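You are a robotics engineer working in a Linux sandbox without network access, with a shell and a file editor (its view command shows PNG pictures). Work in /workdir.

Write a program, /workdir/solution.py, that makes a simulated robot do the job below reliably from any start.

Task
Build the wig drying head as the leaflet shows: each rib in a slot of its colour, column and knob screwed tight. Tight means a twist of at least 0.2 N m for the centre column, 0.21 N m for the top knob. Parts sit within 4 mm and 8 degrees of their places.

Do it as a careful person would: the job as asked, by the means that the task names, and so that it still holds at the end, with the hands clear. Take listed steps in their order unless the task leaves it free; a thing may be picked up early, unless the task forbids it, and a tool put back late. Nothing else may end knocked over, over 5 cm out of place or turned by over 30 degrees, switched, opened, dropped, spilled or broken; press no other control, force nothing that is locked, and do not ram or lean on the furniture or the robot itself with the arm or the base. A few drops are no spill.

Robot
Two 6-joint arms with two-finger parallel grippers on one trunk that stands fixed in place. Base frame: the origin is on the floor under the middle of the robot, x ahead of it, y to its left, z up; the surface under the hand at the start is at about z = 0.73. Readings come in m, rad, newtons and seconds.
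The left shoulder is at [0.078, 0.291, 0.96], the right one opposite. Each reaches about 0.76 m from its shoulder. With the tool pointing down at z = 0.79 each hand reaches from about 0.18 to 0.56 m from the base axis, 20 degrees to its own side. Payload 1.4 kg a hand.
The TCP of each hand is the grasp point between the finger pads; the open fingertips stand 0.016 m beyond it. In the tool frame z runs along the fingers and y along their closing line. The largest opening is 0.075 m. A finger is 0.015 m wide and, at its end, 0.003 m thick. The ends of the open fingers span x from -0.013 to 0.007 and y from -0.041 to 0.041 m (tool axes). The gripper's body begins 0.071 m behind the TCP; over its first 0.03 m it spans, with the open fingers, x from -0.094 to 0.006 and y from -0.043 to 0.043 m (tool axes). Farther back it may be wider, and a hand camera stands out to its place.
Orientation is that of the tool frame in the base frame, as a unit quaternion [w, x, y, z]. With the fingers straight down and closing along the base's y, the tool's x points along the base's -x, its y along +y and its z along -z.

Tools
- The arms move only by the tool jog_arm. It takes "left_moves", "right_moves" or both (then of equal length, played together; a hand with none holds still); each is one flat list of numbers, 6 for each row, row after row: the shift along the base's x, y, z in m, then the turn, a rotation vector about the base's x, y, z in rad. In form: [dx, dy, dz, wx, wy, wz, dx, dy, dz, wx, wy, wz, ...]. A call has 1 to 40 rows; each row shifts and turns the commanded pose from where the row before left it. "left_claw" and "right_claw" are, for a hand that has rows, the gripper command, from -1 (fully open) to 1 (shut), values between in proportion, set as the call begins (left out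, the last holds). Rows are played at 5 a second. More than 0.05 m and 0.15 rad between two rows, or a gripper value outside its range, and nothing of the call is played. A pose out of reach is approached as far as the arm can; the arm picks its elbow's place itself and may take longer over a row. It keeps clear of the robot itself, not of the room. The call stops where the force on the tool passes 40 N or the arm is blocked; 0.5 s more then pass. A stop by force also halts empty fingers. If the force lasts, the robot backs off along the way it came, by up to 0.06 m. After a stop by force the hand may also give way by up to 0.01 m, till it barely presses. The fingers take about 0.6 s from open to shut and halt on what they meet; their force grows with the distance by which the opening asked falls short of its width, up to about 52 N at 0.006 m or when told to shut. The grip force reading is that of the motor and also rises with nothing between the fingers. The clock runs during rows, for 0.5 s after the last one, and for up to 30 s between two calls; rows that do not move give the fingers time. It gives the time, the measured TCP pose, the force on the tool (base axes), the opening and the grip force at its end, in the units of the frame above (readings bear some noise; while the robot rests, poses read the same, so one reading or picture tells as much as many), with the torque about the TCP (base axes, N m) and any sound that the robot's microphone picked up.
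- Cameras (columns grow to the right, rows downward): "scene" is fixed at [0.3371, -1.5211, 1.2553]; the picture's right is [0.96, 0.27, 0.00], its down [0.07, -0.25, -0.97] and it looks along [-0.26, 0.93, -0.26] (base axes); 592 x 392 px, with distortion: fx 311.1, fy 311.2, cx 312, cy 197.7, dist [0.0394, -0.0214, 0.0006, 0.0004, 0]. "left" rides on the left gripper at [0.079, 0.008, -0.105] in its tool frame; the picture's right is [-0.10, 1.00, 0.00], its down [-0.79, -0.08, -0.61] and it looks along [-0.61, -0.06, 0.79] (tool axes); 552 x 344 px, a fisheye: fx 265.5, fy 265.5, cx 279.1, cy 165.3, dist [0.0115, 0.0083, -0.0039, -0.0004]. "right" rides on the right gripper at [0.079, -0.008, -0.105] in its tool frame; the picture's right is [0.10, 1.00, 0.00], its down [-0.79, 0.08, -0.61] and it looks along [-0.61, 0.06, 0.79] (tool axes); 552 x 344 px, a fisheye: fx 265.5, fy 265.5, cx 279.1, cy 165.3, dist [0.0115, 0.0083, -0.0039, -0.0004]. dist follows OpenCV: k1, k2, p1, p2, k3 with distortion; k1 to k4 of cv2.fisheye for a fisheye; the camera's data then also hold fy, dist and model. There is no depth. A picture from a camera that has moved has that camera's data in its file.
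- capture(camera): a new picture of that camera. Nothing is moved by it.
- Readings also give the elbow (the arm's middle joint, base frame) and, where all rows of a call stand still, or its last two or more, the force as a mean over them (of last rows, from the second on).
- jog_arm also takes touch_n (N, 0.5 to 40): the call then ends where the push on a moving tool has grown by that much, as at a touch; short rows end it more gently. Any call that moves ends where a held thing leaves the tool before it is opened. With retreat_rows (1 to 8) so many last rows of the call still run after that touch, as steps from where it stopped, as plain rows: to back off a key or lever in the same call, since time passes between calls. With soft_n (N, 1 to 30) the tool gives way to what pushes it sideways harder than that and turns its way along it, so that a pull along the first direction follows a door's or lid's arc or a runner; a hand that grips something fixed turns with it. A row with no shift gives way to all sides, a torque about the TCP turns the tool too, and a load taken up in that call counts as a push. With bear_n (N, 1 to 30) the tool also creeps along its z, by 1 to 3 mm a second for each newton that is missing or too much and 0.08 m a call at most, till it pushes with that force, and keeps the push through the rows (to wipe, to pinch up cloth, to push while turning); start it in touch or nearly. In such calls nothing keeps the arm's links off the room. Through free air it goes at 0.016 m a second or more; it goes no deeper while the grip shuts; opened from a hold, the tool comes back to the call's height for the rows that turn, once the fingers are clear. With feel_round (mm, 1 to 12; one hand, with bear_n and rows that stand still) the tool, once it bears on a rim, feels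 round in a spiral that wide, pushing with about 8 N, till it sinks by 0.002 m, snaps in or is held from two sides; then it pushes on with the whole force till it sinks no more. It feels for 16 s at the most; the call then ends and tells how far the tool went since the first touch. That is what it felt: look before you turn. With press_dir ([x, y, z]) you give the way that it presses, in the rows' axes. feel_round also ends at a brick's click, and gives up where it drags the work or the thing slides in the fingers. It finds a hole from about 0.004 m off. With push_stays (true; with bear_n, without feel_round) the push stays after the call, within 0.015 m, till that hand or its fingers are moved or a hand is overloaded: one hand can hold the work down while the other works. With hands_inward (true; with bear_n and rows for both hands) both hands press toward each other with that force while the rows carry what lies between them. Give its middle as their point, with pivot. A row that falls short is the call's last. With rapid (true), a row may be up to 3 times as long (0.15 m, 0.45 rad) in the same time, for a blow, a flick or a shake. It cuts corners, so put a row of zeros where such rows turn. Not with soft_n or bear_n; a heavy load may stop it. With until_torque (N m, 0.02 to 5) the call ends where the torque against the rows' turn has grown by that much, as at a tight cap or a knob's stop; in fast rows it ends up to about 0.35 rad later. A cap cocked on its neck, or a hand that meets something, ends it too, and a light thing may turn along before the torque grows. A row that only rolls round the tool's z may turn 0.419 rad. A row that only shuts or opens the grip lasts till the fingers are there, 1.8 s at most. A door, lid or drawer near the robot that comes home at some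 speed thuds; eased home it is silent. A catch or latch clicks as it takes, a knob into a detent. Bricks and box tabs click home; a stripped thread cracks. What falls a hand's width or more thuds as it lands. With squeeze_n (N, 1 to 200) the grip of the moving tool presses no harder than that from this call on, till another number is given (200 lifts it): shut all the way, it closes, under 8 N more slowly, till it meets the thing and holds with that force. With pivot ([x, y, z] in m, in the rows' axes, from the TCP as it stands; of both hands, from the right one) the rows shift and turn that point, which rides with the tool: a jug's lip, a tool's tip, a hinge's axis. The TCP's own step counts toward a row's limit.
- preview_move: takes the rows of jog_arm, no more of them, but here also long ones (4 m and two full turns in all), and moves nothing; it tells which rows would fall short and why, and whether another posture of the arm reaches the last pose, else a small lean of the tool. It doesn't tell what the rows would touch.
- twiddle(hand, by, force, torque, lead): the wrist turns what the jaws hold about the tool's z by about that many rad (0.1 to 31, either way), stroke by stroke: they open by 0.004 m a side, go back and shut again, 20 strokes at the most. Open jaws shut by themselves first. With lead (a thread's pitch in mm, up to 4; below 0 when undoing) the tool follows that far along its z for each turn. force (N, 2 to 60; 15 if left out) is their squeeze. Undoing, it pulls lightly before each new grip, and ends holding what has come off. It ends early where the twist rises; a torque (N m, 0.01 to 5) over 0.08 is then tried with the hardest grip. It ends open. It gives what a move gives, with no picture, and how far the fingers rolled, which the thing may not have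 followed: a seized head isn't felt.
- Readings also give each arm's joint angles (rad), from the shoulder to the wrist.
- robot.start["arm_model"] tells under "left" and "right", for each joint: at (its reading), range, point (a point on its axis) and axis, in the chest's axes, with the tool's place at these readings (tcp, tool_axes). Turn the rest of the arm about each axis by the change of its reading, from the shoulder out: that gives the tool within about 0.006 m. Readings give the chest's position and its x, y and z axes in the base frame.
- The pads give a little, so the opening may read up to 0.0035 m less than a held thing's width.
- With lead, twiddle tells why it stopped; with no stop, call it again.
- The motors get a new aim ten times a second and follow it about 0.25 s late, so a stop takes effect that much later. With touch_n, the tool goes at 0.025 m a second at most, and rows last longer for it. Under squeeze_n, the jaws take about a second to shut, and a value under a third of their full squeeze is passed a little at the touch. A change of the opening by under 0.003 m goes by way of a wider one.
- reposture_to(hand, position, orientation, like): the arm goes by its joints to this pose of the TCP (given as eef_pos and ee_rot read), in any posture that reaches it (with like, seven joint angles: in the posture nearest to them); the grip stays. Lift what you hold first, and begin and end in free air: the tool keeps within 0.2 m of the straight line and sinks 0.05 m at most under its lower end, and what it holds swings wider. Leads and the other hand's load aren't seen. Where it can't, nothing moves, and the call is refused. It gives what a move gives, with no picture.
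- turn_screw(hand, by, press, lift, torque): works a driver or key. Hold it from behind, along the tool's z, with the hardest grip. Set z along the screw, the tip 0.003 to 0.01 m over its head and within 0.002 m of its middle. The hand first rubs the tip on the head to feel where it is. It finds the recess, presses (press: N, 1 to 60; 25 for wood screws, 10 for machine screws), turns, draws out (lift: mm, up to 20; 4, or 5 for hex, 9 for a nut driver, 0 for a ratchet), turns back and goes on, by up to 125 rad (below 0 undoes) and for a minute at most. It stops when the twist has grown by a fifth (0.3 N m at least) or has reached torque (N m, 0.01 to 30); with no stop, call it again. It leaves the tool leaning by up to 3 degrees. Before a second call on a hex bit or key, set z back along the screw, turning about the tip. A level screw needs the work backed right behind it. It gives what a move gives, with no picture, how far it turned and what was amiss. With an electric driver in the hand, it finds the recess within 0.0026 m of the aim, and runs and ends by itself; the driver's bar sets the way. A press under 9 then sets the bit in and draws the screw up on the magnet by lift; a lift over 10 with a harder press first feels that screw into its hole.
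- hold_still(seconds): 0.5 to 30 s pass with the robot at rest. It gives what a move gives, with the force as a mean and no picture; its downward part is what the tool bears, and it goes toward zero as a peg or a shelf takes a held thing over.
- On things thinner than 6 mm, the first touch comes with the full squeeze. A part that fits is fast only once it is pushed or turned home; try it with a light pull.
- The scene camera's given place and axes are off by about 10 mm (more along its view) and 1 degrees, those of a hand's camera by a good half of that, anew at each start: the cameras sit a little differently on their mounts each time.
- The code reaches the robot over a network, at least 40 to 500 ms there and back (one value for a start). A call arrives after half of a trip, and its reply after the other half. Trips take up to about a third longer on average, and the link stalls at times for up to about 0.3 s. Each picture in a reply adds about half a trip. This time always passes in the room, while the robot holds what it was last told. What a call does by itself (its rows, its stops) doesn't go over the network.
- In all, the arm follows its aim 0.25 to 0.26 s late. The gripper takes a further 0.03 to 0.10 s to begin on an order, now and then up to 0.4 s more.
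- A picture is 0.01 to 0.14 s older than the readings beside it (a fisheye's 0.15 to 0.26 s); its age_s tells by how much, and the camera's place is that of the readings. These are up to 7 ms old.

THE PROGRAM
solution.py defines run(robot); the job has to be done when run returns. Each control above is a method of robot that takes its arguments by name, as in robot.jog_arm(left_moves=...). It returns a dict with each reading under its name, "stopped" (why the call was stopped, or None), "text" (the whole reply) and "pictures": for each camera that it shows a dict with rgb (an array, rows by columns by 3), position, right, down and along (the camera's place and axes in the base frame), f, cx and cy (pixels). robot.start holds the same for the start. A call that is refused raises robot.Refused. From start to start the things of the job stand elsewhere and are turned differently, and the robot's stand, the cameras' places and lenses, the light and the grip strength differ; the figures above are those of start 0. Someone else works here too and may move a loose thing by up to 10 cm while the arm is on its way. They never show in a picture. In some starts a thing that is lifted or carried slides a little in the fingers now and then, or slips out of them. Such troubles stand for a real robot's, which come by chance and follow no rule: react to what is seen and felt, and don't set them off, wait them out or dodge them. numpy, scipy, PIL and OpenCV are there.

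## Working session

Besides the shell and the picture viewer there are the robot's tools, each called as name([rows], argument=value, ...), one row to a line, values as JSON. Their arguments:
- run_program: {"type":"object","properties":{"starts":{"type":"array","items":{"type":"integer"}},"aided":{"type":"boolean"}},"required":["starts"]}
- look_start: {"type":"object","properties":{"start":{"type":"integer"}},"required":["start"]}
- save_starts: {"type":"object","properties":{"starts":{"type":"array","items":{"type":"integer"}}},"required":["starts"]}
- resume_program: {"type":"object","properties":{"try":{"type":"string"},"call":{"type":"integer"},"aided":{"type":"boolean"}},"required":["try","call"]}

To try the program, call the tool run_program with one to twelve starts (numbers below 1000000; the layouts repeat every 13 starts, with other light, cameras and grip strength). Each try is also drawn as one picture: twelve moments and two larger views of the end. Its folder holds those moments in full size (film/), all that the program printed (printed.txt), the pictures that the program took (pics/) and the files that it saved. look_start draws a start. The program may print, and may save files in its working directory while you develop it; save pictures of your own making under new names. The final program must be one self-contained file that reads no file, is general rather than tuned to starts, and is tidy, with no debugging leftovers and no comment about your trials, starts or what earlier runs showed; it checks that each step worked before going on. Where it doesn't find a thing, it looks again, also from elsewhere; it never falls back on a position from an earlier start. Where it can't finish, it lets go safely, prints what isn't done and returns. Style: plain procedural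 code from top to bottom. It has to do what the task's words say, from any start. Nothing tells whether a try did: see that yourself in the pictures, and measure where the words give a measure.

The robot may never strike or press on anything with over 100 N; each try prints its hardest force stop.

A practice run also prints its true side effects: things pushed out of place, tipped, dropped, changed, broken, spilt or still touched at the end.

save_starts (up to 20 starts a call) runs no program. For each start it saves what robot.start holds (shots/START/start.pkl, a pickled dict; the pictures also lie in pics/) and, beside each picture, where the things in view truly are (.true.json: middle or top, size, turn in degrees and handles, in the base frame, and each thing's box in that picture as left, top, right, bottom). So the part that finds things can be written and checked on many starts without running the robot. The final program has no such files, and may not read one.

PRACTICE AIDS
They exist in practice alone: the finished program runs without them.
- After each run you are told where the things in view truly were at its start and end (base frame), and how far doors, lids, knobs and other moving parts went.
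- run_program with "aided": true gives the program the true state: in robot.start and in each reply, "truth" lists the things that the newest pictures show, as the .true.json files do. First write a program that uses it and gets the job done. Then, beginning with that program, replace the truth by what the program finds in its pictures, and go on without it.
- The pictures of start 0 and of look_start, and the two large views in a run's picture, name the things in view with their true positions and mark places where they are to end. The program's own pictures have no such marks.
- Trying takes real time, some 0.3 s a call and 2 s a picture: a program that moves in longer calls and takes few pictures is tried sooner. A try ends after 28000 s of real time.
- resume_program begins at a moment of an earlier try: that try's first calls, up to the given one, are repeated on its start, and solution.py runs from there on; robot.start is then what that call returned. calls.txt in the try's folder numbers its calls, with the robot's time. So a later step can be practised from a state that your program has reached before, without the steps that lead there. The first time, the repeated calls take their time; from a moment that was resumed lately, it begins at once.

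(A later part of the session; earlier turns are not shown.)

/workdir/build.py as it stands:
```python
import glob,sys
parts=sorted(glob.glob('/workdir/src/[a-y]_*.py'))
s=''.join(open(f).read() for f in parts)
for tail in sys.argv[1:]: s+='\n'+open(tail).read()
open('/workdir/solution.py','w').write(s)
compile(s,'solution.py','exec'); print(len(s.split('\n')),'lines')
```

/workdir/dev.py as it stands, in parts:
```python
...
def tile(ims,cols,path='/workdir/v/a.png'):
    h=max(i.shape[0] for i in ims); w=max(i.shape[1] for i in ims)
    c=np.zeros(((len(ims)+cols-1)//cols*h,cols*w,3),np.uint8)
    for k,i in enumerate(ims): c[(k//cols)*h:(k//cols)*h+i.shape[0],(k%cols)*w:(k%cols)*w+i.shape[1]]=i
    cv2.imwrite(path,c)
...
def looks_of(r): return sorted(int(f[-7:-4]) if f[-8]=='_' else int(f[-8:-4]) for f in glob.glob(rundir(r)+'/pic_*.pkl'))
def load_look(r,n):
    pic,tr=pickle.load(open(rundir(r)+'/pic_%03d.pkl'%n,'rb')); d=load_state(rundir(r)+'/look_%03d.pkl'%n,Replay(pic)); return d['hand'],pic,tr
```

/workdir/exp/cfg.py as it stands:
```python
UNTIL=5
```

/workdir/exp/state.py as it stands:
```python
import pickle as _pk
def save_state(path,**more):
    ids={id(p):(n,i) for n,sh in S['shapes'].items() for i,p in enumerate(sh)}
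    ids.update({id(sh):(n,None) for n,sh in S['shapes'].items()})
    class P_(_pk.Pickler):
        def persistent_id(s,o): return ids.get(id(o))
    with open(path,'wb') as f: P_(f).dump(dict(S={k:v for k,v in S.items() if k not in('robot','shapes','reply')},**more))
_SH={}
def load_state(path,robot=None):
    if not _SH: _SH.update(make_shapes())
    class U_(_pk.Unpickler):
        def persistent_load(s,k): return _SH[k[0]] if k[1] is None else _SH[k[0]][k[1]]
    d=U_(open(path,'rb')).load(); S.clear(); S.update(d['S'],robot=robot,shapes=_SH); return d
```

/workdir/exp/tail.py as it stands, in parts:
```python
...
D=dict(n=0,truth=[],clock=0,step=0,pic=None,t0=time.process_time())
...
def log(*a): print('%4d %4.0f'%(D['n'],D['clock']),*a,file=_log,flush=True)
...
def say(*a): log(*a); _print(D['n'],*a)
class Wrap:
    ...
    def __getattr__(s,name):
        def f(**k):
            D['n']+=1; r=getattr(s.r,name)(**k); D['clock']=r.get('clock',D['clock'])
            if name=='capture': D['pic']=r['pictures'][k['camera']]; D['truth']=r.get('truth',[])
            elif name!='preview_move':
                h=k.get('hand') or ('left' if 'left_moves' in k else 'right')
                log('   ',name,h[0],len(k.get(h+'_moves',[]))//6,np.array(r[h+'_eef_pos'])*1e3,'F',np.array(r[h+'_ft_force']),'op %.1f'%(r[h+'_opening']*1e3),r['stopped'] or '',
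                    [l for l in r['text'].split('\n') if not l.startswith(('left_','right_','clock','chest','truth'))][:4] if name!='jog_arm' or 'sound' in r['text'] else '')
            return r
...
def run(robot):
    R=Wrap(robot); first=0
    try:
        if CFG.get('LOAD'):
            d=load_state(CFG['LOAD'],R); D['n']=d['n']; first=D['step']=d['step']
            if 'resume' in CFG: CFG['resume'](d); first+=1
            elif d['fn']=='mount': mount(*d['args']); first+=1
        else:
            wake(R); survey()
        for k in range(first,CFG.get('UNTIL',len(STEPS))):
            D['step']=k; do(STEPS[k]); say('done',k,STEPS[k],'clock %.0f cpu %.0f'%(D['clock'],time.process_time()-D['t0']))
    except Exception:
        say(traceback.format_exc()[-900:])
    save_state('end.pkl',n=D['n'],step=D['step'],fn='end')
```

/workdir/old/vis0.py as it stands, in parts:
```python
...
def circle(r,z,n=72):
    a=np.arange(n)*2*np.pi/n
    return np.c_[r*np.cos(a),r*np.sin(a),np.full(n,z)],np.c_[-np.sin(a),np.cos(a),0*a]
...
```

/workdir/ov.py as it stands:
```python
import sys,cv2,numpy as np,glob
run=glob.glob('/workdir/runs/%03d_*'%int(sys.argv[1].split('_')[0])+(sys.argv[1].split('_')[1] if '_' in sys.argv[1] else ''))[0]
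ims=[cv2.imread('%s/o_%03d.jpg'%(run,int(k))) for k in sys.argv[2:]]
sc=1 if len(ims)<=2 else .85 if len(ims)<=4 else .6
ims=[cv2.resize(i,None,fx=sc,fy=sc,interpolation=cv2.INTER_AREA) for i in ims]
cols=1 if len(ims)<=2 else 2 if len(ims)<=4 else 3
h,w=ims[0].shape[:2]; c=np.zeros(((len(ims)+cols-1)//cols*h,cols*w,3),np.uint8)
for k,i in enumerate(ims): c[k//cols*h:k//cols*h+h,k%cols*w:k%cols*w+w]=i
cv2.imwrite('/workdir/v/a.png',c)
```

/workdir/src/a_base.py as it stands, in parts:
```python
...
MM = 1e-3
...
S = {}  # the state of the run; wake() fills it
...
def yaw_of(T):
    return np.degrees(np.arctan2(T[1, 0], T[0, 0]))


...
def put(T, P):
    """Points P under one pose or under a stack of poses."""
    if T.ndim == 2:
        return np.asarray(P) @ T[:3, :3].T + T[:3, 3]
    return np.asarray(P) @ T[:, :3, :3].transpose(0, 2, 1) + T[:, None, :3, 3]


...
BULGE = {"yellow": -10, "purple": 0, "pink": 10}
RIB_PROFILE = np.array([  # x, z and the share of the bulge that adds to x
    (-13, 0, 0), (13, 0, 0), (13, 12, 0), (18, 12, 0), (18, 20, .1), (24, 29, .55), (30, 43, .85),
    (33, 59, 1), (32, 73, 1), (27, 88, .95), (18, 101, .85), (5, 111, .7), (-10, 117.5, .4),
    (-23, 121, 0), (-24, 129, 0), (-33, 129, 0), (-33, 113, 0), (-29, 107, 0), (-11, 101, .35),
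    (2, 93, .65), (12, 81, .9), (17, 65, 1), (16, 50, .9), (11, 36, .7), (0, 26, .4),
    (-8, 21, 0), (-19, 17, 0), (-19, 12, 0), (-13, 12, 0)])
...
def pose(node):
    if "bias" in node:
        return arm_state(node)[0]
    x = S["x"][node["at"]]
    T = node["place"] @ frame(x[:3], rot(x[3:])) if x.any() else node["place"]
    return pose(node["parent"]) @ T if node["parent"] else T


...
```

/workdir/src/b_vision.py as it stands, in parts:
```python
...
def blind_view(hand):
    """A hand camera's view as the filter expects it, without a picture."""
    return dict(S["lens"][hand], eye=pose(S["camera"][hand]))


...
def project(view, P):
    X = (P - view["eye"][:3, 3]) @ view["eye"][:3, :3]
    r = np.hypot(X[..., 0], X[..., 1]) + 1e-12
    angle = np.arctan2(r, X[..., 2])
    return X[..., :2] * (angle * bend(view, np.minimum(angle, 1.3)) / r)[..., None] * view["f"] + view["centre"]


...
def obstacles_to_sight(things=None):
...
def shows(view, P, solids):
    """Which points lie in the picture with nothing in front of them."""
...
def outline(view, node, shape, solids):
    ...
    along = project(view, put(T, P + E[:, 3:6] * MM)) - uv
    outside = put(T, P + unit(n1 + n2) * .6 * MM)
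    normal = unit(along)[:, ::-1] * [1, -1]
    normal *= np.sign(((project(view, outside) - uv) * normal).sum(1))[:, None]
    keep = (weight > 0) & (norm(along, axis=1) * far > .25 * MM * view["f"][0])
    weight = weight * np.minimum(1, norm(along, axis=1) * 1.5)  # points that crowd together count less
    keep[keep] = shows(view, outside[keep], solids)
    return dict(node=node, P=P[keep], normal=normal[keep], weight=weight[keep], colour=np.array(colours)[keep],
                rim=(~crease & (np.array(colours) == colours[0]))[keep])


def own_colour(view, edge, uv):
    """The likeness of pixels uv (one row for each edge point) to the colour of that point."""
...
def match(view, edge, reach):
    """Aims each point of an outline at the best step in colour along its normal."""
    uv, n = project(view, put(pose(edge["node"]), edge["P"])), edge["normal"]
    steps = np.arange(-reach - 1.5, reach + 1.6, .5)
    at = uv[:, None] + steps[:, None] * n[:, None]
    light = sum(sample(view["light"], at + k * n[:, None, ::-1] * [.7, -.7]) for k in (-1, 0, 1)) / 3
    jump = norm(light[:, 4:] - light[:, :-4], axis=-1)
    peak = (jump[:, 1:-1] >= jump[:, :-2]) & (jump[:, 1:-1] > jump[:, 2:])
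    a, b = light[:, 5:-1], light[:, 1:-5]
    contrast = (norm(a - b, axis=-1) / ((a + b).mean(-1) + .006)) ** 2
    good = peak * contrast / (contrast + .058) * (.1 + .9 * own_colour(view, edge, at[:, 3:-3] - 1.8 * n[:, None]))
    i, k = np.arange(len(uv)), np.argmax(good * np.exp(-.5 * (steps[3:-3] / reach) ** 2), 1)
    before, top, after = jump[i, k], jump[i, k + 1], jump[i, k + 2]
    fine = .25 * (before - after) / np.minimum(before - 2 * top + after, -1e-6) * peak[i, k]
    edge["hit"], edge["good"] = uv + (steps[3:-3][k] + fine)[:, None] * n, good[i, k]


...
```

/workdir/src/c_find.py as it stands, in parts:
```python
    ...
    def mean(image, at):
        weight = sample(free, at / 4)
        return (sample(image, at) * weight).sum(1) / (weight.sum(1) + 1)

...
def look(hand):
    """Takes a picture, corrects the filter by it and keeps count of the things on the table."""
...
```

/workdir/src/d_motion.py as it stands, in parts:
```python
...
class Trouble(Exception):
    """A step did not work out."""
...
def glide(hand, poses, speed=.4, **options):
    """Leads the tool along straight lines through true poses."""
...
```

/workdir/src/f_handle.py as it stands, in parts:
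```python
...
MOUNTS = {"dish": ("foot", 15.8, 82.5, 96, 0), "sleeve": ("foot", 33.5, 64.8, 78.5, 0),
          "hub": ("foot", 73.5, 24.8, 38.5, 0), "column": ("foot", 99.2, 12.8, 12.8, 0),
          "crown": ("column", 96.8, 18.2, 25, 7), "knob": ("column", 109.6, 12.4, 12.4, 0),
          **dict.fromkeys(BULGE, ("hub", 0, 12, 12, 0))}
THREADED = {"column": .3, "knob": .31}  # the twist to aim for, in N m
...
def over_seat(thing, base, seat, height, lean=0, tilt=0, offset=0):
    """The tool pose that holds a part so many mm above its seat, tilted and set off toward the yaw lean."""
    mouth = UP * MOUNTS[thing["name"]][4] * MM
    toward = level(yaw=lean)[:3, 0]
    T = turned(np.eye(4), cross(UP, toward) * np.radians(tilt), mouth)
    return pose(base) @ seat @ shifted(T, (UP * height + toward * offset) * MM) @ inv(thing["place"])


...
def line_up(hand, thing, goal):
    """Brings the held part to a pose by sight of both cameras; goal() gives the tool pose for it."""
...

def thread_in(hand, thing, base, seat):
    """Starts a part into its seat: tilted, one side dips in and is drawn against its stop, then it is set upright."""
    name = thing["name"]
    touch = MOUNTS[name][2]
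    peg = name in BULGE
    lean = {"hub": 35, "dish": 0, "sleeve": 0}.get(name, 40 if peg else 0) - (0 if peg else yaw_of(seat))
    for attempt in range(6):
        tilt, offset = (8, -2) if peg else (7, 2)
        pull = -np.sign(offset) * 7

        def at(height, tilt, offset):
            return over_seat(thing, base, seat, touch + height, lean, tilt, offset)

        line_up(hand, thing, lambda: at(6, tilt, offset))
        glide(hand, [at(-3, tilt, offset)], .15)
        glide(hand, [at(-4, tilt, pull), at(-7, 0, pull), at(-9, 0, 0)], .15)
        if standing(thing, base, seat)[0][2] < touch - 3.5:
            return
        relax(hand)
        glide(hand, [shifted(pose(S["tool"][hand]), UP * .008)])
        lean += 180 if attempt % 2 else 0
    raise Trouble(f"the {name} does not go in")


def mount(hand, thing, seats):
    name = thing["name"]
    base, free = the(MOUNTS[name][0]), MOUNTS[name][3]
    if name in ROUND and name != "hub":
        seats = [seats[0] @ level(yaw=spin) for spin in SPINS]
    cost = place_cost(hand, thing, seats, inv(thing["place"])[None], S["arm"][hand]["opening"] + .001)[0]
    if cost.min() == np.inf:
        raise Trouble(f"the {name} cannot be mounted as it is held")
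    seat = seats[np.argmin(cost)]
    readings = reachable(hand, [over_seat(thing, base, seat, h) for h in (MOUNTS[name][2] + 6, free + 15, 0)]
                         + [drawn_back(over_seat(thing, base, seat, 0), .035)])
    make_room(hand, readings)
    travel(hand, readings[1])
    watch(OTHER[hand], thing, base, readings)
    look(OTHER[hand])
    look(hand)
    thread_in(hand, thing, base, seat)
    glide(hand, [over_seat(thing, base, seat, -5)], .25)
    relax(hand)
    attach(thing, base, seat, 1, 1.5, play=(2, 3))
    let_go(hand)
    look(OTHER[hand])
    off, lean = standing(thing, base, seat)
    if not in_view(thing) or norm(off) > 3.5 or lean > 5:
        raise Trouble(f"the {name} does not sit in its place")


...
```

View /workdir/v/a.png

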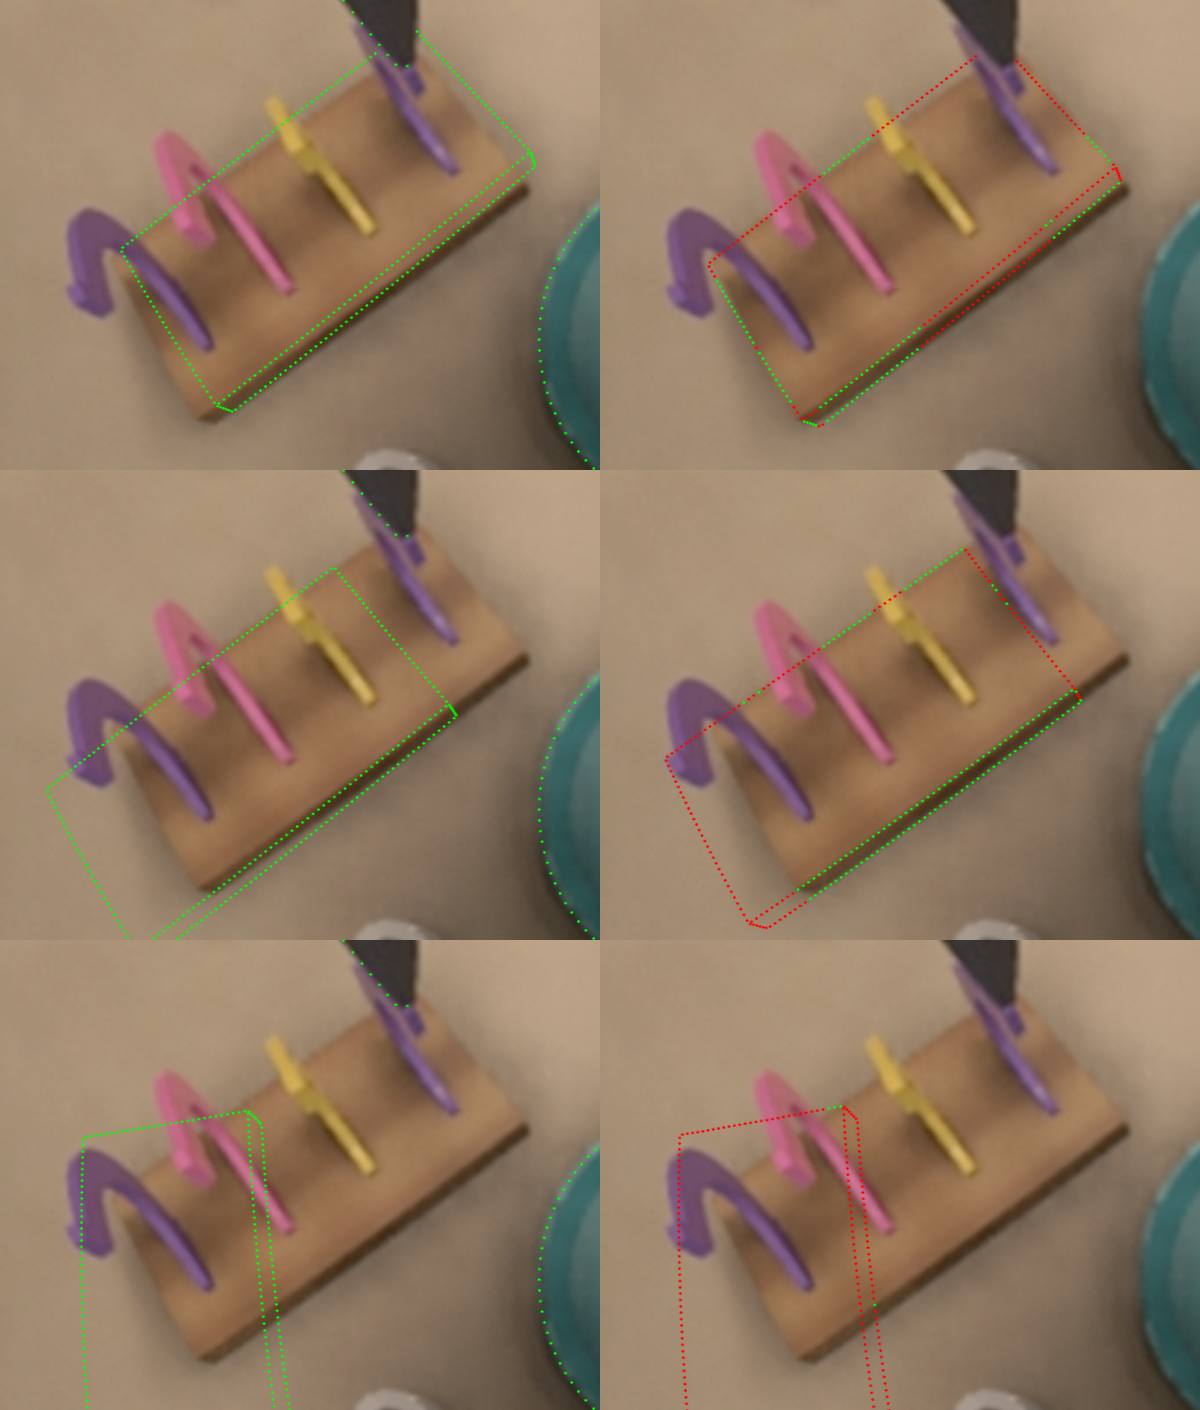

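```bash
cd /workdir; python3 - <<'E'
s=open('src/b_vision.py').read()
old=s[s.index("    good = peak * contrast"):s.index("    i, k = np.arange(len(uv))")]
new='''    inside, outside = (own_colour(view, edge, at[:, 3:-3] + side * n[:, None]) for side in (-1.8, 1.8))
    change = (inside - outside).clip(0) * edge["rim"][:, None]
    good = peak * contrast / (contrast + .058 - .05 * change) * (.1 + .6 * inside + .3 * change)
'''
s=s.replace(old,new)
s=s.replace("rim=(~crease & (np.array(colours) == colours[0]))[keep])","crease=crease[keep], rim=(~crease & (np.array(colours) == colours[0]))[keep])")
s=s.replace('''.clip(0) * edge["rim"][:, None]''','''.clip(0) * ~edge["crease"][:, None]''')
open('src/b_vision.py','w').write(s)
E
python3 u7.py 13 9
```

```text
3 l 3.2s foot* 94 d3; dish* 63 d0; hold*R 83 d1
6 l 2.6s foot* 88 d5; dish* 100 d2; hold**R 61 d4; slee* 65 d4; knob* 82 d5
9 r 3.8s foot** 91 d2; dish** 79 d3; hold**R 89 d1; slee* 66 d3; knob* - d2; hub* 80 d1; colu* 78 d1; crow* 91 d1
12 r 1.4s foot** 95 d2; dish** - d3; hold**R - d2; slee* - d3; knob* - d1; hub** 80 d1; colu** 70 d2; crow** 90 d2; hold* 84 d3
15 l 1.1s foot** 90 d1; dish** 62 d2; hold**R 60 d2; slee* - d1; knob* - d2; hub** 81 d1; colu** 89 d1; crow** 77 d1; hold* 99 d3
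18 l 0.8s foot** 93 d0; dish** - d1; hold**R - d2; slee* - d1; knob* - d3; hub** 93 d0; colu** - d0; crow** 74 d1; hold* 69 d2
21 l 0.3s foot** - d0; dish** - d1; hold**R - d2; slee* - d1; knob* - d4; hub** - d0; colu** - d0; crow** - d1; hold* - d2
24 l 0.4s foot** - d1; dish** - d1; hold**R 7 d0; slee* - d0; knob** 95 d1; hub** - d1; colu** - d1; crow** - d2; hold* - d1
27 r 0.4s foot** 95 d3; dish** - d1; hold**R 79 d0; slee* - d0; knob** - d1; hub** - d3; colu** - d3; crow** 99 d4; hold**R 85 d2
```

```bash
cd /workdir; python3 ov.py 13 157 177 178 185
```

```text
(no output)
```

View /workdir/v/a.png

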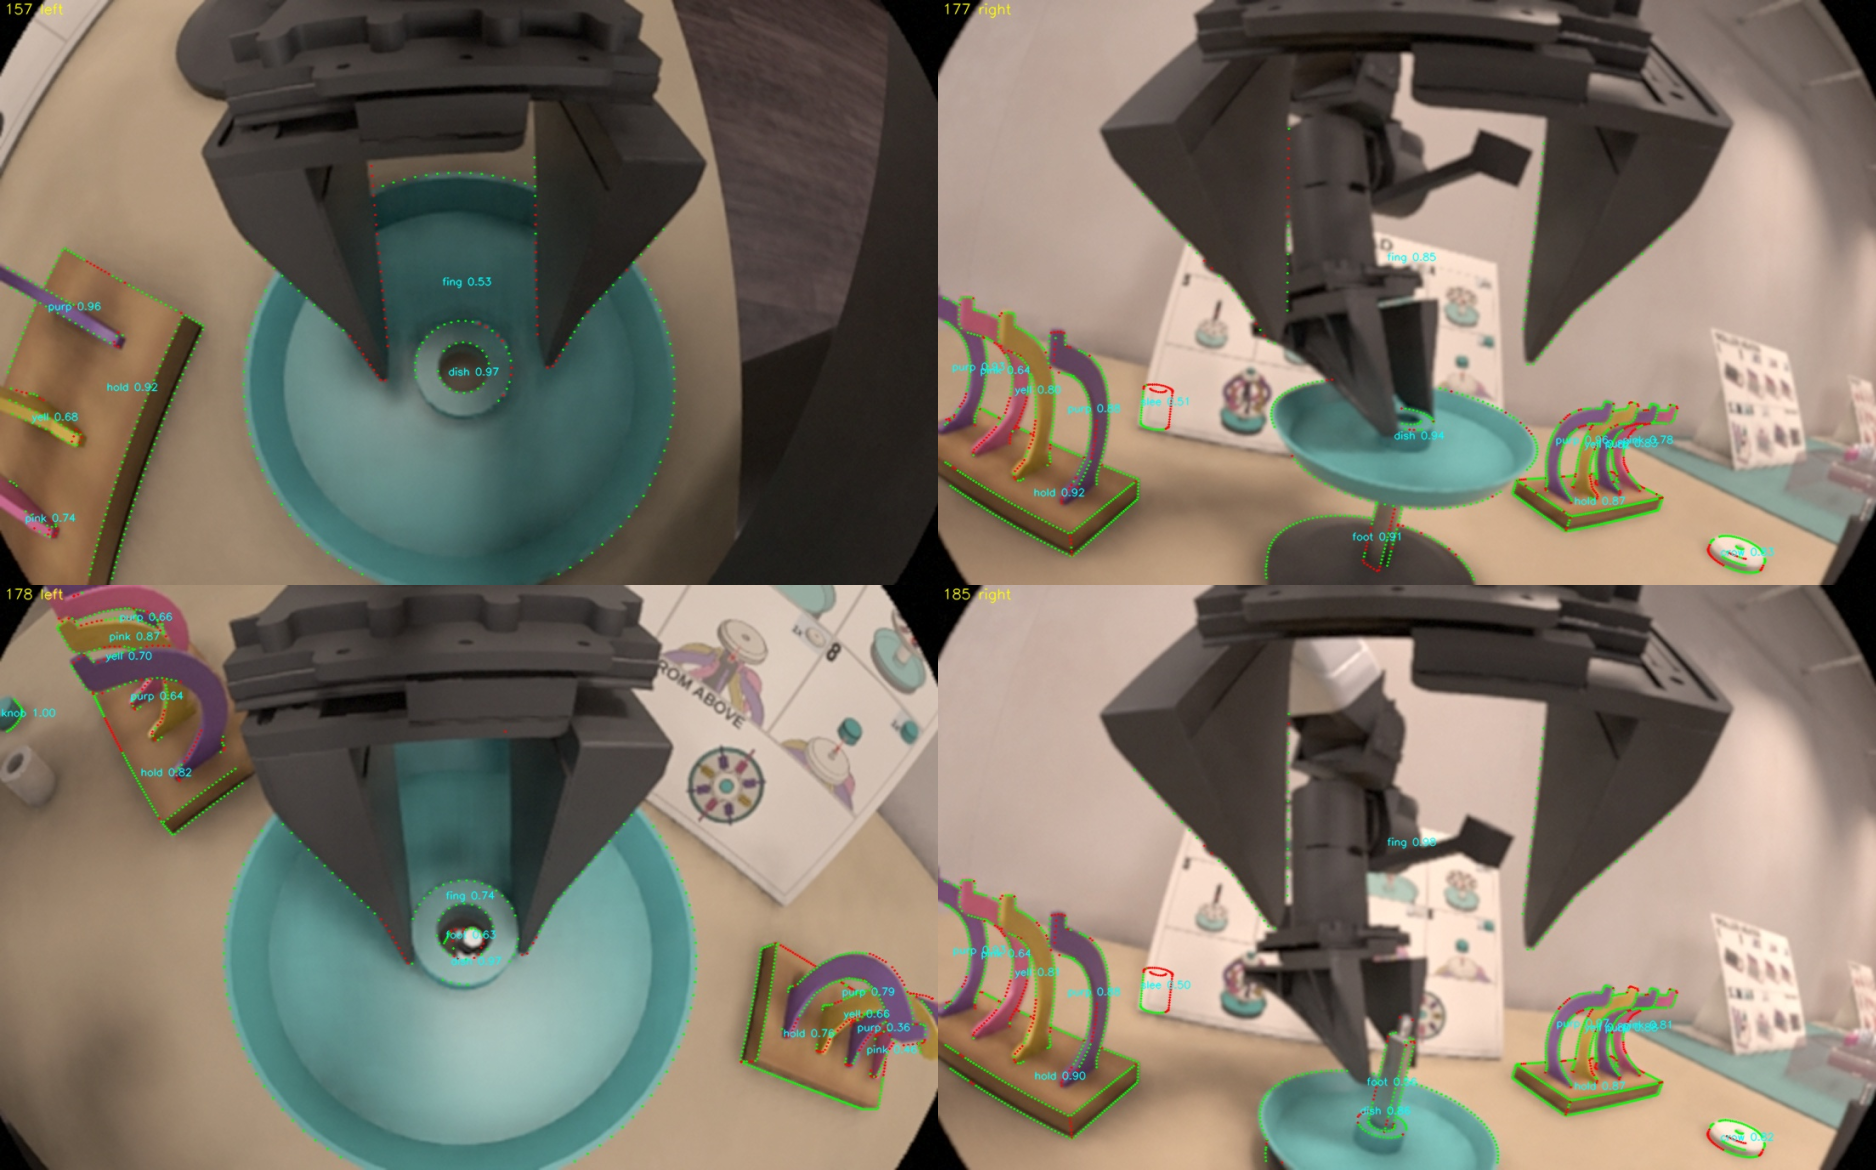

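```bash
cd /workdir; cat > u9.py <<'E'
exec(open('dev.py').read())
# rectify ribs into their own plane, best views
r=sys.argv[1]; cands=[]
for n in looks_of(r)[3:]:
    hand,pic,tr=load_look(r,n); v=blind_view(hand); sol=obstacles_to_sight()
    for i,t in enumerate(S['things']):
        if t['name'] in BULGE:
            e=put(inv(pose(t)),v['eye'][:3,3])-[0,0,.06]; P=put(pose(t),t['shape'][0]['edges'][::5,:3]*[1,0,1]+[0,np.sign(e[1])*.0035,0])
            cands.append((abs(e[1])/norm(e)**2*shows(v,P,sol).mean()**2,n,i,t['name']))
ims=[]
for name in BULGE:
    for w,n,i,_ in sorted([c for c in cands if c[3]==name],reverse=True)[:3]:
        hand,pic,tr=load_look(r,n); t=S['things'][i]; v=look(hand); side=np.sign(put(inv(pose(t)),v['eye'][:3,3])[1])
        xs,zs=np.meshgrid(np.arange(-42,52,.25),np.arange(135,-5,-.25)); P=np.dstack([xs,xs*0+2.5*side,zs])*MM
        uv=project(v,put(pose(t),P.reshape(-1,3))).reshape(xs.shape+(2,)).astype(np.float32)
        im=cv2.remap(np.ascontiguousarray(pic['rgb'][:,:,::-1]),uv,None,cv2.INTER_CUBIC); im=(255*(im/255.)**.7).astype(np.uint8)
        for x,z in RIB_PROFILE[:, :2] + np.outer(RIB_PROFILE[:, 2], [BULGE[name], 0]): cv2.circle(im,(int((x+42)*4),int((135-z)*4)),2,(0,255,0),-1)
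        cv2.putText(im,'%d %.1f'%(n,w),(5,15),0,.5,(0,255,255)); ims.append(im)
tile(ims,5)
E
python3 u9.py 13; python3 -c "
exec(open('dev.py').read())
load_state('runs/013_start0/end.pkl'); print([(t['name'],round(yaw_of(pose(t)),1)) for t in S['things']])"
```

```text
[('foot', np.float64(161.7)), ('dish', np.float64(116.7)), ('holder', np.float64(20.0)), ('sleeve', np.float64(-0.0)), ('yellow', np.float64(19.9)), ('purple', np.float64(20.7)), ('pink', np.float64(20.5)), ('purple', np.float64(19.3)), ('knob', np.float64(0.0)), ('hub', np.float64(140.6)), ('holder', np.float64(42.7)), ('column', np.float64(0.0)), ('crown', np.float64(-0.1)), ('purple', np.float64(43.2)), ('yellow', np.float64(42.4)), ('purple', np.float64(42.6)), ('pink', np.float64(43.2))]
```

View /workdir/v/a.png

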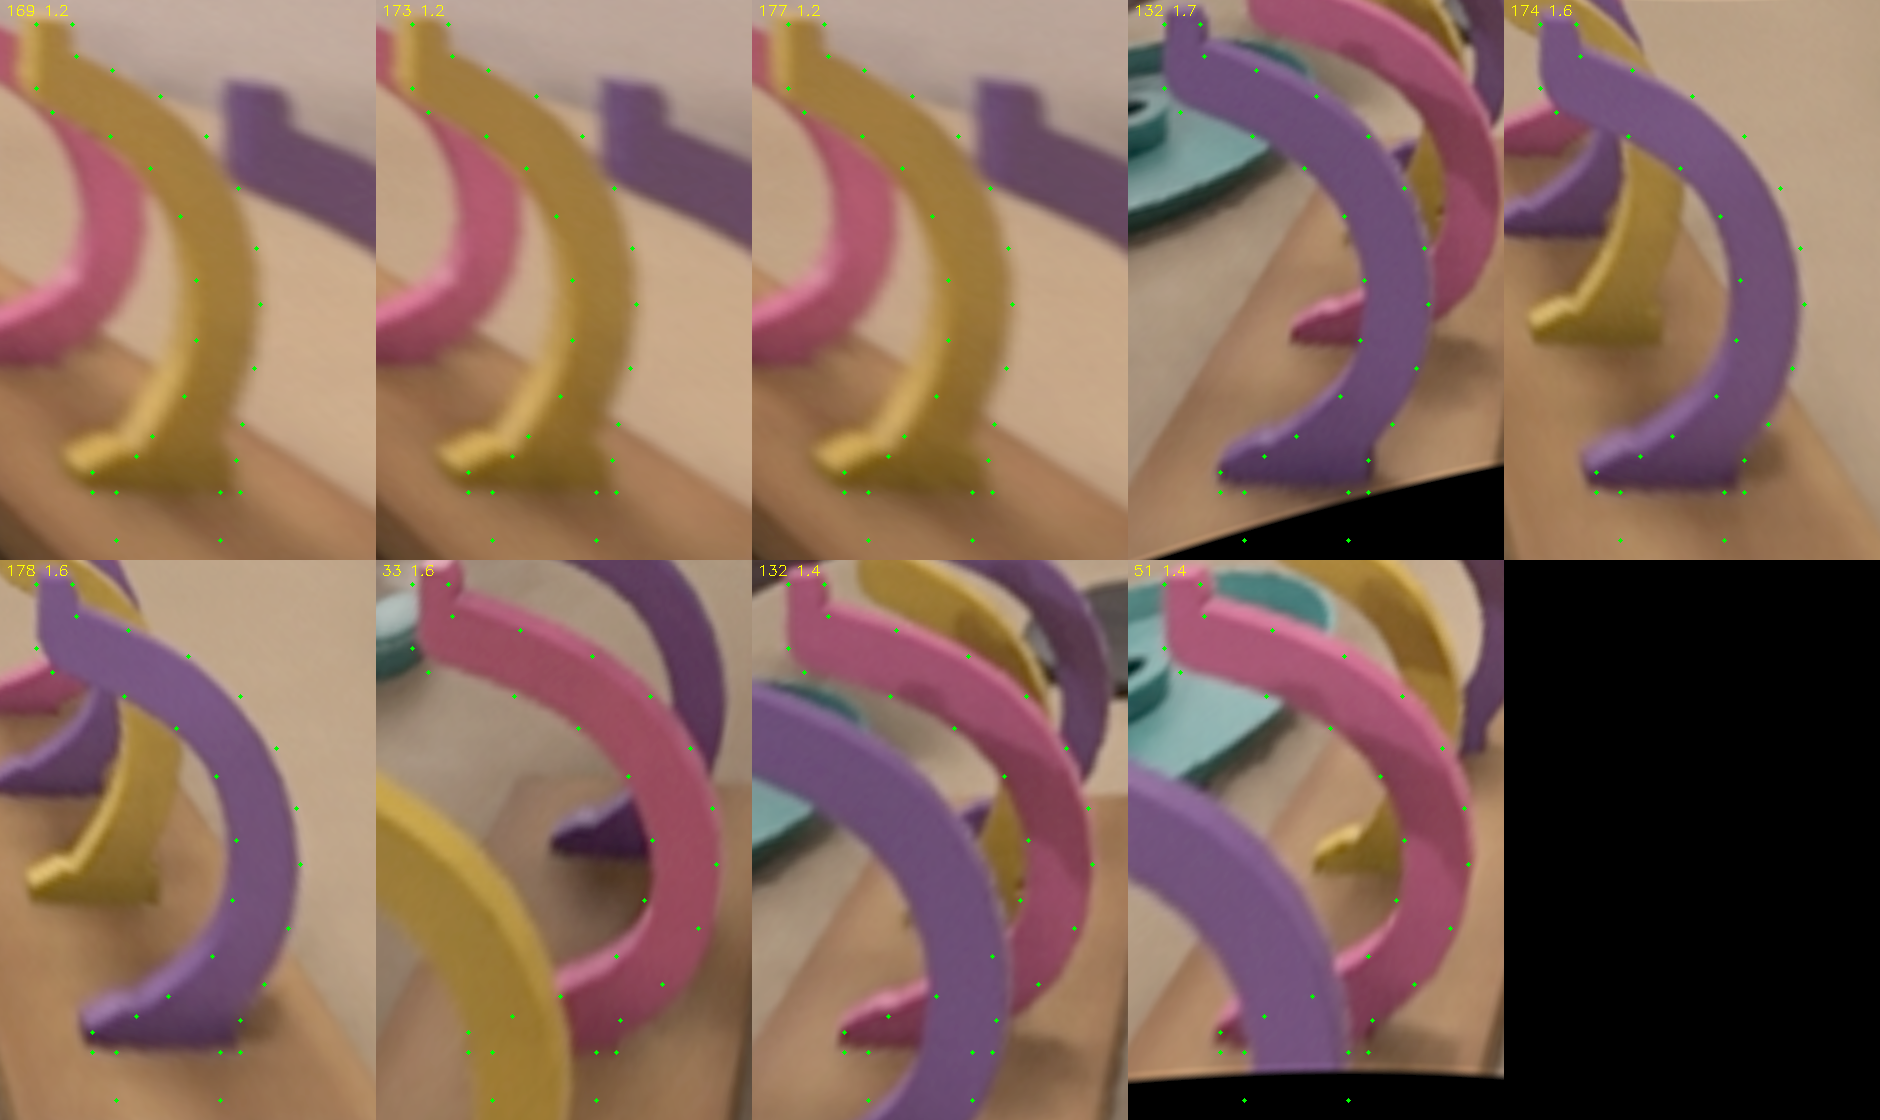

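```bash
cd /workdir; python3 - <<'E'
s=open('src/f_handle.py').read()
s=s.replace('''def mount(hand''','''def screw_in(hand, thing, base, seat):
    touch = MOUNTS[thing["name"]][2]
    line_up(hand, thing, lambda: over_seat(thing, base, seat, touch + 5))
    raise Trouble("stop")


def mount(hand''')
s=s.replace('''    thread_in(hand, thing, base, seat)
    glide(hand, [over_seat(thing, base, seat, -5)], .25)
''','''    if name in THREADED:
        screw_in(hand, thing, base, seat)
    thread_in(hand, thing, base, seat)
    glide(hand, [over_seat(thing, base, seat, -5)], .25)
''')
open('src/f_handle.py','w').write(s)
s=open('exp/tail.py').read()
s=s.replace("say(traceback.format_exc()[-900:])","log(traceback.format_exc()); say(traceback.format_exc()[-250:])")
open('exp/tail.py','w').write(s)
E
echo "UNTIL=6" > exp/cfg.py; python3 build.py exp/tail.py
```

```text
1761 lines
```

run_program(starts=[0,9], aided=true)

```text
start 0: the program ran to its end; ended at 47 s after 28 calls; force stops 0; side effects: none; picture: runs/014_start0/film.png
truly, at the start (base frame, m): iron foot middle [0.476, 0.07, 0.786], turned -19.0 degrees; drip dish middle [0.254, 0.158, 0.739], turned -55.0 degrees; neck sleeve middle [0.234, 0.305, 0.75], turned -81.0 degrees; slotted hub middle [0.471, -0.155, 0.743], turned -39.0 degrees; narrow rib middle [0.359, 0.293, 0.8], turned 20.0 degrees; medium rib middle [0.332, 0.379, 0.8], turned 20.0 degrees; wide rib middle [0.352, 0.339, 0.8], turned 20.0 degrees; medium rib middle [0.379, 0.252, 0.8], turned 20.0 degrees; narrow rib middle [0.721, -0.094, 0.8], turned 43.0 degrees; medium rib middle [0.693, -0.058, 0.8], turned 43.0 degrees; wide rib middle [0.789, -0.153, 0.8], turned 43.0 degrees; medium rib middle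 [0.755, -0.124, 0.8], turned 43.0 degrees; crown ring middle [0.66, -0.273, 0.736], turned -22.0 degrees; centre column middle [0.519, -0.297, 0.791], turned -68.0 degrees; top knob middle [0.177, 0.419, 0.739], turned -21.0 degrees; rib holder middle [0.358, 0.317, 0.739], turned -70.0 degrees
truly, at the end (base frame, m): iron foot middle [0.476, 0.07, 0.786], turned -19.0 degrees; drip dish middle [0.254, 0.158, 0.739], turned -55.0 degrees; neck sleeve middle [0.234, 0.305, 0.75], turned -81.0 degrees; slotted hub middle [0.471, -0.155, 0.743], turned -39.0 degrees; narrow rib middle [0.359, 0.293, 0.8], turned 20.0 degrees; medium rib middle [0.332, 0.379, 0.8], turned 20.0 degrees; wide rib middle [0.352, 0.339, 0.8], turned 20.0 degrees; medium rib middle [0.379, 0.252, 0.8], turned 20.0 degrees; narrow rib middle [0.721, -0.094, 0.8], turned 43.0 degrees; medium rib middle [0.693, -0.058, 0.8], turned 43.0 degrees; wide rib middle [0.789, -0.153, 0.8], turned 43.0 degrees; medium rib middle [0.755, -0.124, 0.8], turned 43.0 degrees; crown ring middle [0.66, -0.273, 0.736], turned -22.0 degrees; centre column middle [0.519, -0.297, 0.791], turned -68.0 degrees; top knob middle [0.177, 0.419, 0.739], turned -21.0 degrees; rib holder middle [0.358, 0.317, 0.739], turned -70.0 degrees
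27 done 0 post clock 43 cpu 20
28 nge(len(way)), check=True)
    ~~~~~^^^^^^^^^^^^^^^^^^^^^^^^^^^^^^^^^^^^^^^^^^^^^^^^^^^^^^^^^^^^^^^
  File "solution.py", line 1058, in drive
    raise Trouble(f"the {hand} arm cannot go that way")
<run_path>.Trouble: the left arm cannot go that way

start 9: the program ran to its end; ended at 97 s after 61 calls; force stops 0; side effects: none; picture: runs/014_start9/film.png
truly, at the start (base frame, m): iron foot middle [0.47, 0.065, 0.786], turned -55.0 degrees; drip dish middle [0.254, 0.158, 0.739], turned -55.0 degrees; neck sleeve middle [0.252, 0.342, 0.75], turned -27.0 degrees; slotted hub middle [0.481, -0.171, 0.743], turned -55.0 degrees; narrow rib middle [0.35, 0.315, 0.8], turned 3.0 degrees; medium rib middle [0.351, 0.406, 0.8], turned 3.0 degrees; wide rib middle [0.358, 0.361, 0.8], turned 3.0 degrees; medium rib middle [0.357, 0.271, 0.8], turned 3.0 degrees; narrow rib middle [0.664, -0.11, 0.8], turned 58.0 degrees; medium rib middle [0.629, -0.082, 0.8], turned 58.0 degrees; wide rib middle [0.746, -0.149, 0.8], turned 58.0 degrees; medium rib middle [0.705, -0.129, 0.8], turned 58.0 degrees; crown ring middle [0.726, -0.301, 0.736], turned -61.0 degrees; centre column middle [0.523, -0.32, 0.791], turned -47.0 degrees; top knob middle [0.193, 0.327, 0.739], turned -45.0 degrees; rib holder middle [0.357, 0.338, 0.739], turned -87.0 degrees
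truly, at the end (base frame, m): iron foot middle [0.47, 0.065, 0.786], turned -55.0 degrees; drip dish middle [0.471, 0.065, 0.755], turned -143.0 degrees; neck sleeve middle [0.252, 0.342, 0.75], turned -27.0 degrees; slotted hub middle [0.481, -0.171, 0.743], turned -55.0 degrees; narrow rib middle [0.35, 0.315, 0.8], turned 3.0 degrees; medium rib middle [0.351, 0.406, 0.8], turned 3.0 degrees; wide rib middle [0.358, 0.361, 0.8], turned 3.0 degrees; medium rib middle [0.357, 0.271, 0.8], turned 3.0 degrees; narrow rib middle [0.664, -0.11, 0.8], turned 58.0 degrees; medium rib middle [0.629, -0.082, 0.8], turned 58.0 degrees; wide rib middle [0.746, -0.149, 0.8], turned 58.0 degrees; medium rib middle [0.705, -0.129, 0.8], turned 58.0 degrees; crown ring middle [0.726, -0.301, 0.736], turned -61.0 degrees; centre column middle [0.523, -0.32, 0.791], turned -47.0 degrees; top knob middle [0.193, 0.327, 0.739], turned -45.0 degrees; rib holder middle [0.688, -0.115, 0.739], turned -32.0 degrees
24 done 0 post clock 36 cpu 19
60 done 1 dish clock 94 cpu 35
61 nge(len(way)), check=True)
    ~~~~~^^^^^^^^^^^^^^^^^^^^^^^^^^^^^^^^^^^^^^^^^^^^^^^^^^^^^^^^^^^^^^^
  File "solution.py", line 1058, in drive
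    raise Trouble(f"the {hand} arm cannot go that way")
<run_path>.Trouble: the left arm cannot go that way
```

```bash
cd /workdir; grep -v "^ *File\|^    [a-z~D]" runs/014_start0/log.txt | cut -c1-230 | tail -12;  grep -v "^ *File\|^    [a-z~D]" runs/014_start9/log.txt | cut -c1-230; ls runs/014_start*/ck*; python3 - <<'E'
s=open('exp/tail.py').read()
s=s.replace("            elif name!='preview_move':","            elif name=='preview_move':\n                if 'fall short' in r['text']: log('PREVIEW',r['text'][:600]); save_state('pv_%03d.pkl'%D['n'],k=k)\n            else:")
open('exp/tail.py','w').write(s)
E
```

```text
  27   43 look r fing 92; foot 97 e[-2 -1 -0]; dish 57 e[-2  0 -0]; hold 79 e[-1 -1 -0]; ye5; pu8; pi6; pu7; slee 83 e[-1  0 -0]; knob 80 e[ 0  1 -0]
  27   43 done 0 post clock 43 cpu 20
  27   43 > install dish
  27   43 > pick left dish
  27   43 > close_in left dish
  28   43 Traceback (most recent call last):
                 ~~^^^^^^^^^^
<run_path>.Trouble: the left arm cannot go that way

  28   43 nge(len(way)), check=True)
<run_path>.Trouble: the left arm cannot go that way

   2    2     jog_arm l 3 [ 260.6  189.1 1019.6] F [ 2.6 -2.3  3.4] op 74.8  
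   3    2 look l fing 82 | missing hub holder column crown knob
   5    8     jog_arm l 7 [ 269.5  441.8 1016.4] F [3.1 0.7 2.5] op 74.8  
   6    8 look l fing 83; foot 98 e[-2 -5 -0]; dish 97 e[-4 -4 -0]; hold 63 e[-3 -2 -0]; slee 65 e[-2 -3 -0]; pu8; ye8; pi8; pu9 | missing hub holder column crown
   8   13     jog_arm r 9 [ 372.1 -147.6 1019.5] F [-2.4 -1.9 -2.5] op 75.1  
   9   13 look r fing 91; foot 85 e[ 1 -3 -0]; dish 76 e[-2 -3 -0]; hold 81 e[-2 -2 -0]; slee 56 e[-1 -2 -0]; pu7; ye7; pi8; pu7; knob 99 e[-2 -2  0] | missing holder
  11   19     jog_arm r 5 [ 463.7 -295.4  998.2] F [-4.7  0.6 -2.3] op 75.1  
  12   19 look r fing 96; foot 82 e[-1 -3 -0]; hub 80 e[-3 -4 -0]; colu 87 e[-4 -4  0]; crow 92 e[-4 -6  0]
  12   19 > look_at left
  14   24     jog_arm l 12 [245.9 344.5 927. ] F [0.5 0.5 1.4] op 74.8  
  15   24 look l fing 84; foot 95 e[ 0 -5 -0]; dish 78 e[-1 -1 -0]; hold 77 e[ 1 -2 -0]; slee 78 e[ 2 -1 -0]; pu8; pi8; pu8; knob 72 e[ 1 -0  0]; hold 99
  15   24 > look_at right
  17   27     jog_arm r 7 [ 580.4 -291.7  960. ] F [ 2.1 -0.3  1.1] op 75.1  
  18   27 look r fing 98; foot 73 e[ 1 -4 -0]; dish 32 e[-0 -1 -0]; hold 88 e[ 1 -1 -0]; slee 62 e[ 2 -0 -0]; pu9; ye5; pi8; pu5; knob 96 e[2 0 0]; hub 99 e[-1 -4 -0]; crow 94 e[-2 -6  0]; hold 91
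  18   27 > inspect_post
  18   27 > look_at left
  20   32     jog_arm l 10 [472.   57.6 881.9] F [-4.8  2.9 -0.1] op 74.8  
  21   32 look l fing 84; foot 99 e[ 3 -5  0]; hold 95; pu6; hub 75 e[ 0 -6  0]; colu 94 e[-1 -7  0]; crow 91 e[ -2 -10   1]; hold 90; ye7; pu4; pu5; pi7
  21   32 > look_at right
  23   36     jog_arm r 8 [474.5 -25.7 874.8] F [4.8 1.2 0.3] op 75.1  
  24   36 look r fing 97; foot 98 e[ 3 -6  0]; dish 54 e[ 3 -1  0]; hold 91; slee 60 e[ 7 -1  0]; pu8; pi7; pu6; knob 94 e[6 0 0]
  24   36 done 0 post clock 36 cpu 19
  24   36 > install dish
  24   36 > pick left dish
  24   36 > close_in left dish
  26   43     jog_arm l 10 [261.9 150.9 796.9] F [-1.   0.7  1.7] op 49.1  
  27   43 look l fing 74; dish 99 e[ 2 -1  0]; hold 95 e[ 5 -3  0]; pu6; ye7; pi8
  28   45     jog_arm l 2 [253.9 153.9 775.8] F [1.4 0.8 2.4] op 49.1  
  29   45 look l fing 52; foot 100 e[ 2 -6  0]; dish 99 e[ 3 -2  0]; hold 93 e[ 6 -3  0]; pu9; ye7; pi5
  30   47     jog_arm l 2 [250.3 159.2 756.9] F [-0.1 -0.5  0.9] op 49.1  
  31   47     jog_arm l 1 [253.3 155.4 759. ] F [-0.1 -0.2 -2. ] op 49.1  
  32   48     jog_arm l 1 [251.2 158.2 755.9] F [-0.3  1.1  2. ] op 49.1  
  33   49     jog_arm l 1 [253.  155.1 758.7] F [-0.3  0.8 -2.2] op 49.1  
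  34   50     jog_arm l 1 [253.1 155.  759.1] F [-0.6  0.7 -0.3] op 32.2  
  35   51     jog_arm l 1 [252.9 154.3 759. ] F [-1.3  2.2  0.3] op 32.2  
  36   52     jog_arm l 3 [255.8 152.1 781.5] F [ 0.7  0.2 -2.2] op 32.2  
  36   52 > mount left dish
  36   52 > rest right
  38   56     jog_arm r 13 [ 302.8 -316.7 1037.9] F [2.4 0.9 2.5] op 75.1  
  40   61     jog_arm l 15 [463.4  65.8 883.7] F [ 1.4 -0.2  1.4] op 32.2  
  40   61 > watch right dish foot
  42   66     jog_arm r 12 [464.  -94.6 859.8] F [ 0.3 -1.1  1.4] op 75.1  
  43   66 look r fing 88; foot 90 e[ 2 -6  0]; dish 61 e[ 3 -8  0]; hold 37; slee 55 e[ 7 -1  0]; pu9; ye3; pi3; hold 85 e[ -0 -11   0]; ye8; pu9; pu8
  44   66 look l fing 57; dish 97 e[ 3 -4  1]; hold 95; slee 49 e[ 6 -1  0]; pu7; ye8; pi8; pu7; knob 100 e[ 5 -0  0]; hub 93 e[-1 -6  0]; colu 73 e[-2 -7  0]; hold 79 e[-1 -9  0]; ye7; pu8; pu7
  44   66 > thread_in left dish foot
  44   66 > line_up left dish
  45   71     jog_arm l 6 [461.3  66.7 858.8] F [-0.6 -0.8  1.2] op 32.2  
  46   73     jog_arm l 6 [461.8  66.8 859.2] F [0.1 0.2 0.8] op 32.2  
  47   75     jog_arm l 6 [462.2  67.1 859.1] F [ 0.5 -0.2  1.1] op 32.2  
  48   75 look r fing 87; foot 61 e[ 2 -6  0]; dish 64 e[ 2 -4  2]; hold 42; pu8; pi5; hold 80 e[-1 -9  0]; ye8; pu9; pu9
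  49   75 look l fing 55; foot 35 e[ 2 -6  0]; dish 99 e[ 2 -5  2]; hold 99; pu7; ye5; knob 100 e[ 5 -0  0]; hub 94 e[-1 -6  0]; colu 64 e[-2 -7  0]; crow 89 e[ -3 -10   1]; hold 80 e[-1 -9  0]; ye8; pu8; pu7; pi6
  50   79     jog_arm l 6 [463.1  68.8 860.4] F [-2.   0.9  1.3] op 32.2  
  51   81     jog_arm l 6 [463.5  68.6 859.8] F [-2.3  2.1  1.2] op 32.2  
  52   81 look r fing 89; foot 78 e[ 2 -6  0]; dish 66 e[ 2 -4  3]; hold 44; slee 32 e[ 6 -1  0]; pu8; ye3; pi4; hold 76 e[-1 -9  0]; ye8; pu9; pu9
  53   81 look l fing 54; foot 47 e[ 2 -6  0]; dish 99 e[ 3 -5  2]; hold 98; pu7; ye6; knob 100 e[ 5 -0  0]; hub 93 e[-1 -7  0]; colu 74 e[-2 -7  0]; crow 87 e[ -2 -11   1]; hold 91 e[-1 -9  0]; ye8; pu8; pu6; pi7
  54   85     jog_arm l 2 [464.2  67.5 850.5] F [ 0.9 -0.6  1.6] op 32.2  
  55   88     jog_arm l 11 [466.7  65.8 840.6] F [ 3.4 -5.  -1.8] op 32.2  
  55   88 standing [-2.  -0.4 68.4] lean 0.7
  56   90     jog_arm l 10 [467.1  64.4 773.8] F [-2.7  1.9  4.8] op 32.2  
  57   91     jog_arm l 1 [467.   64.3 774.7] F [-2.2  2.4 -0.6] op 32.2  
  57   91 > let_go left
  58   92     jog_arm l 1 [467.1  64.1 774.7] F [-1.4  2.4 -0.1] op 44.1  
  59   94     jog_arm l 3 [459.7  53.4 809.6] F [ 0.   1.4 -2.2] op 44.1  
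  60   94 look r fing 91; foot 57 e[ 2 -6  0]; dish 84 e[ 1 -6  0]; hold 49; slee 71 e[ 6 -1  0]; pu4; hold 88 e[-1 -9  0]; ye8; pu9; pu8
  60   94 standing [0.  0.1 0.4] lean 0.2
  60   94 done 1 dish clock 94 cpu 35
  60   94 > bring_foot
  60   94 > close_in left foot
  61   94 Traceback (most recent call last):
                 ~~^^^^^^^^^^
<run_path>.Trouble: the left arm cannot go that way

  61   94 nge(len(way)), check=True)
<run_path>.Trouble: the left arm cannot go that way

runs/014_start0/ck_021.pkl
runs/014_start0/ck_027.pkl
runs/014_start9/ck_018.pkl
runs/014_start9/ck_024.pkl
runs/014_start9/ck_036.pkl
runs/014_start9/ck_044.pkl
runs/014_start9/ck_060.pkl
```

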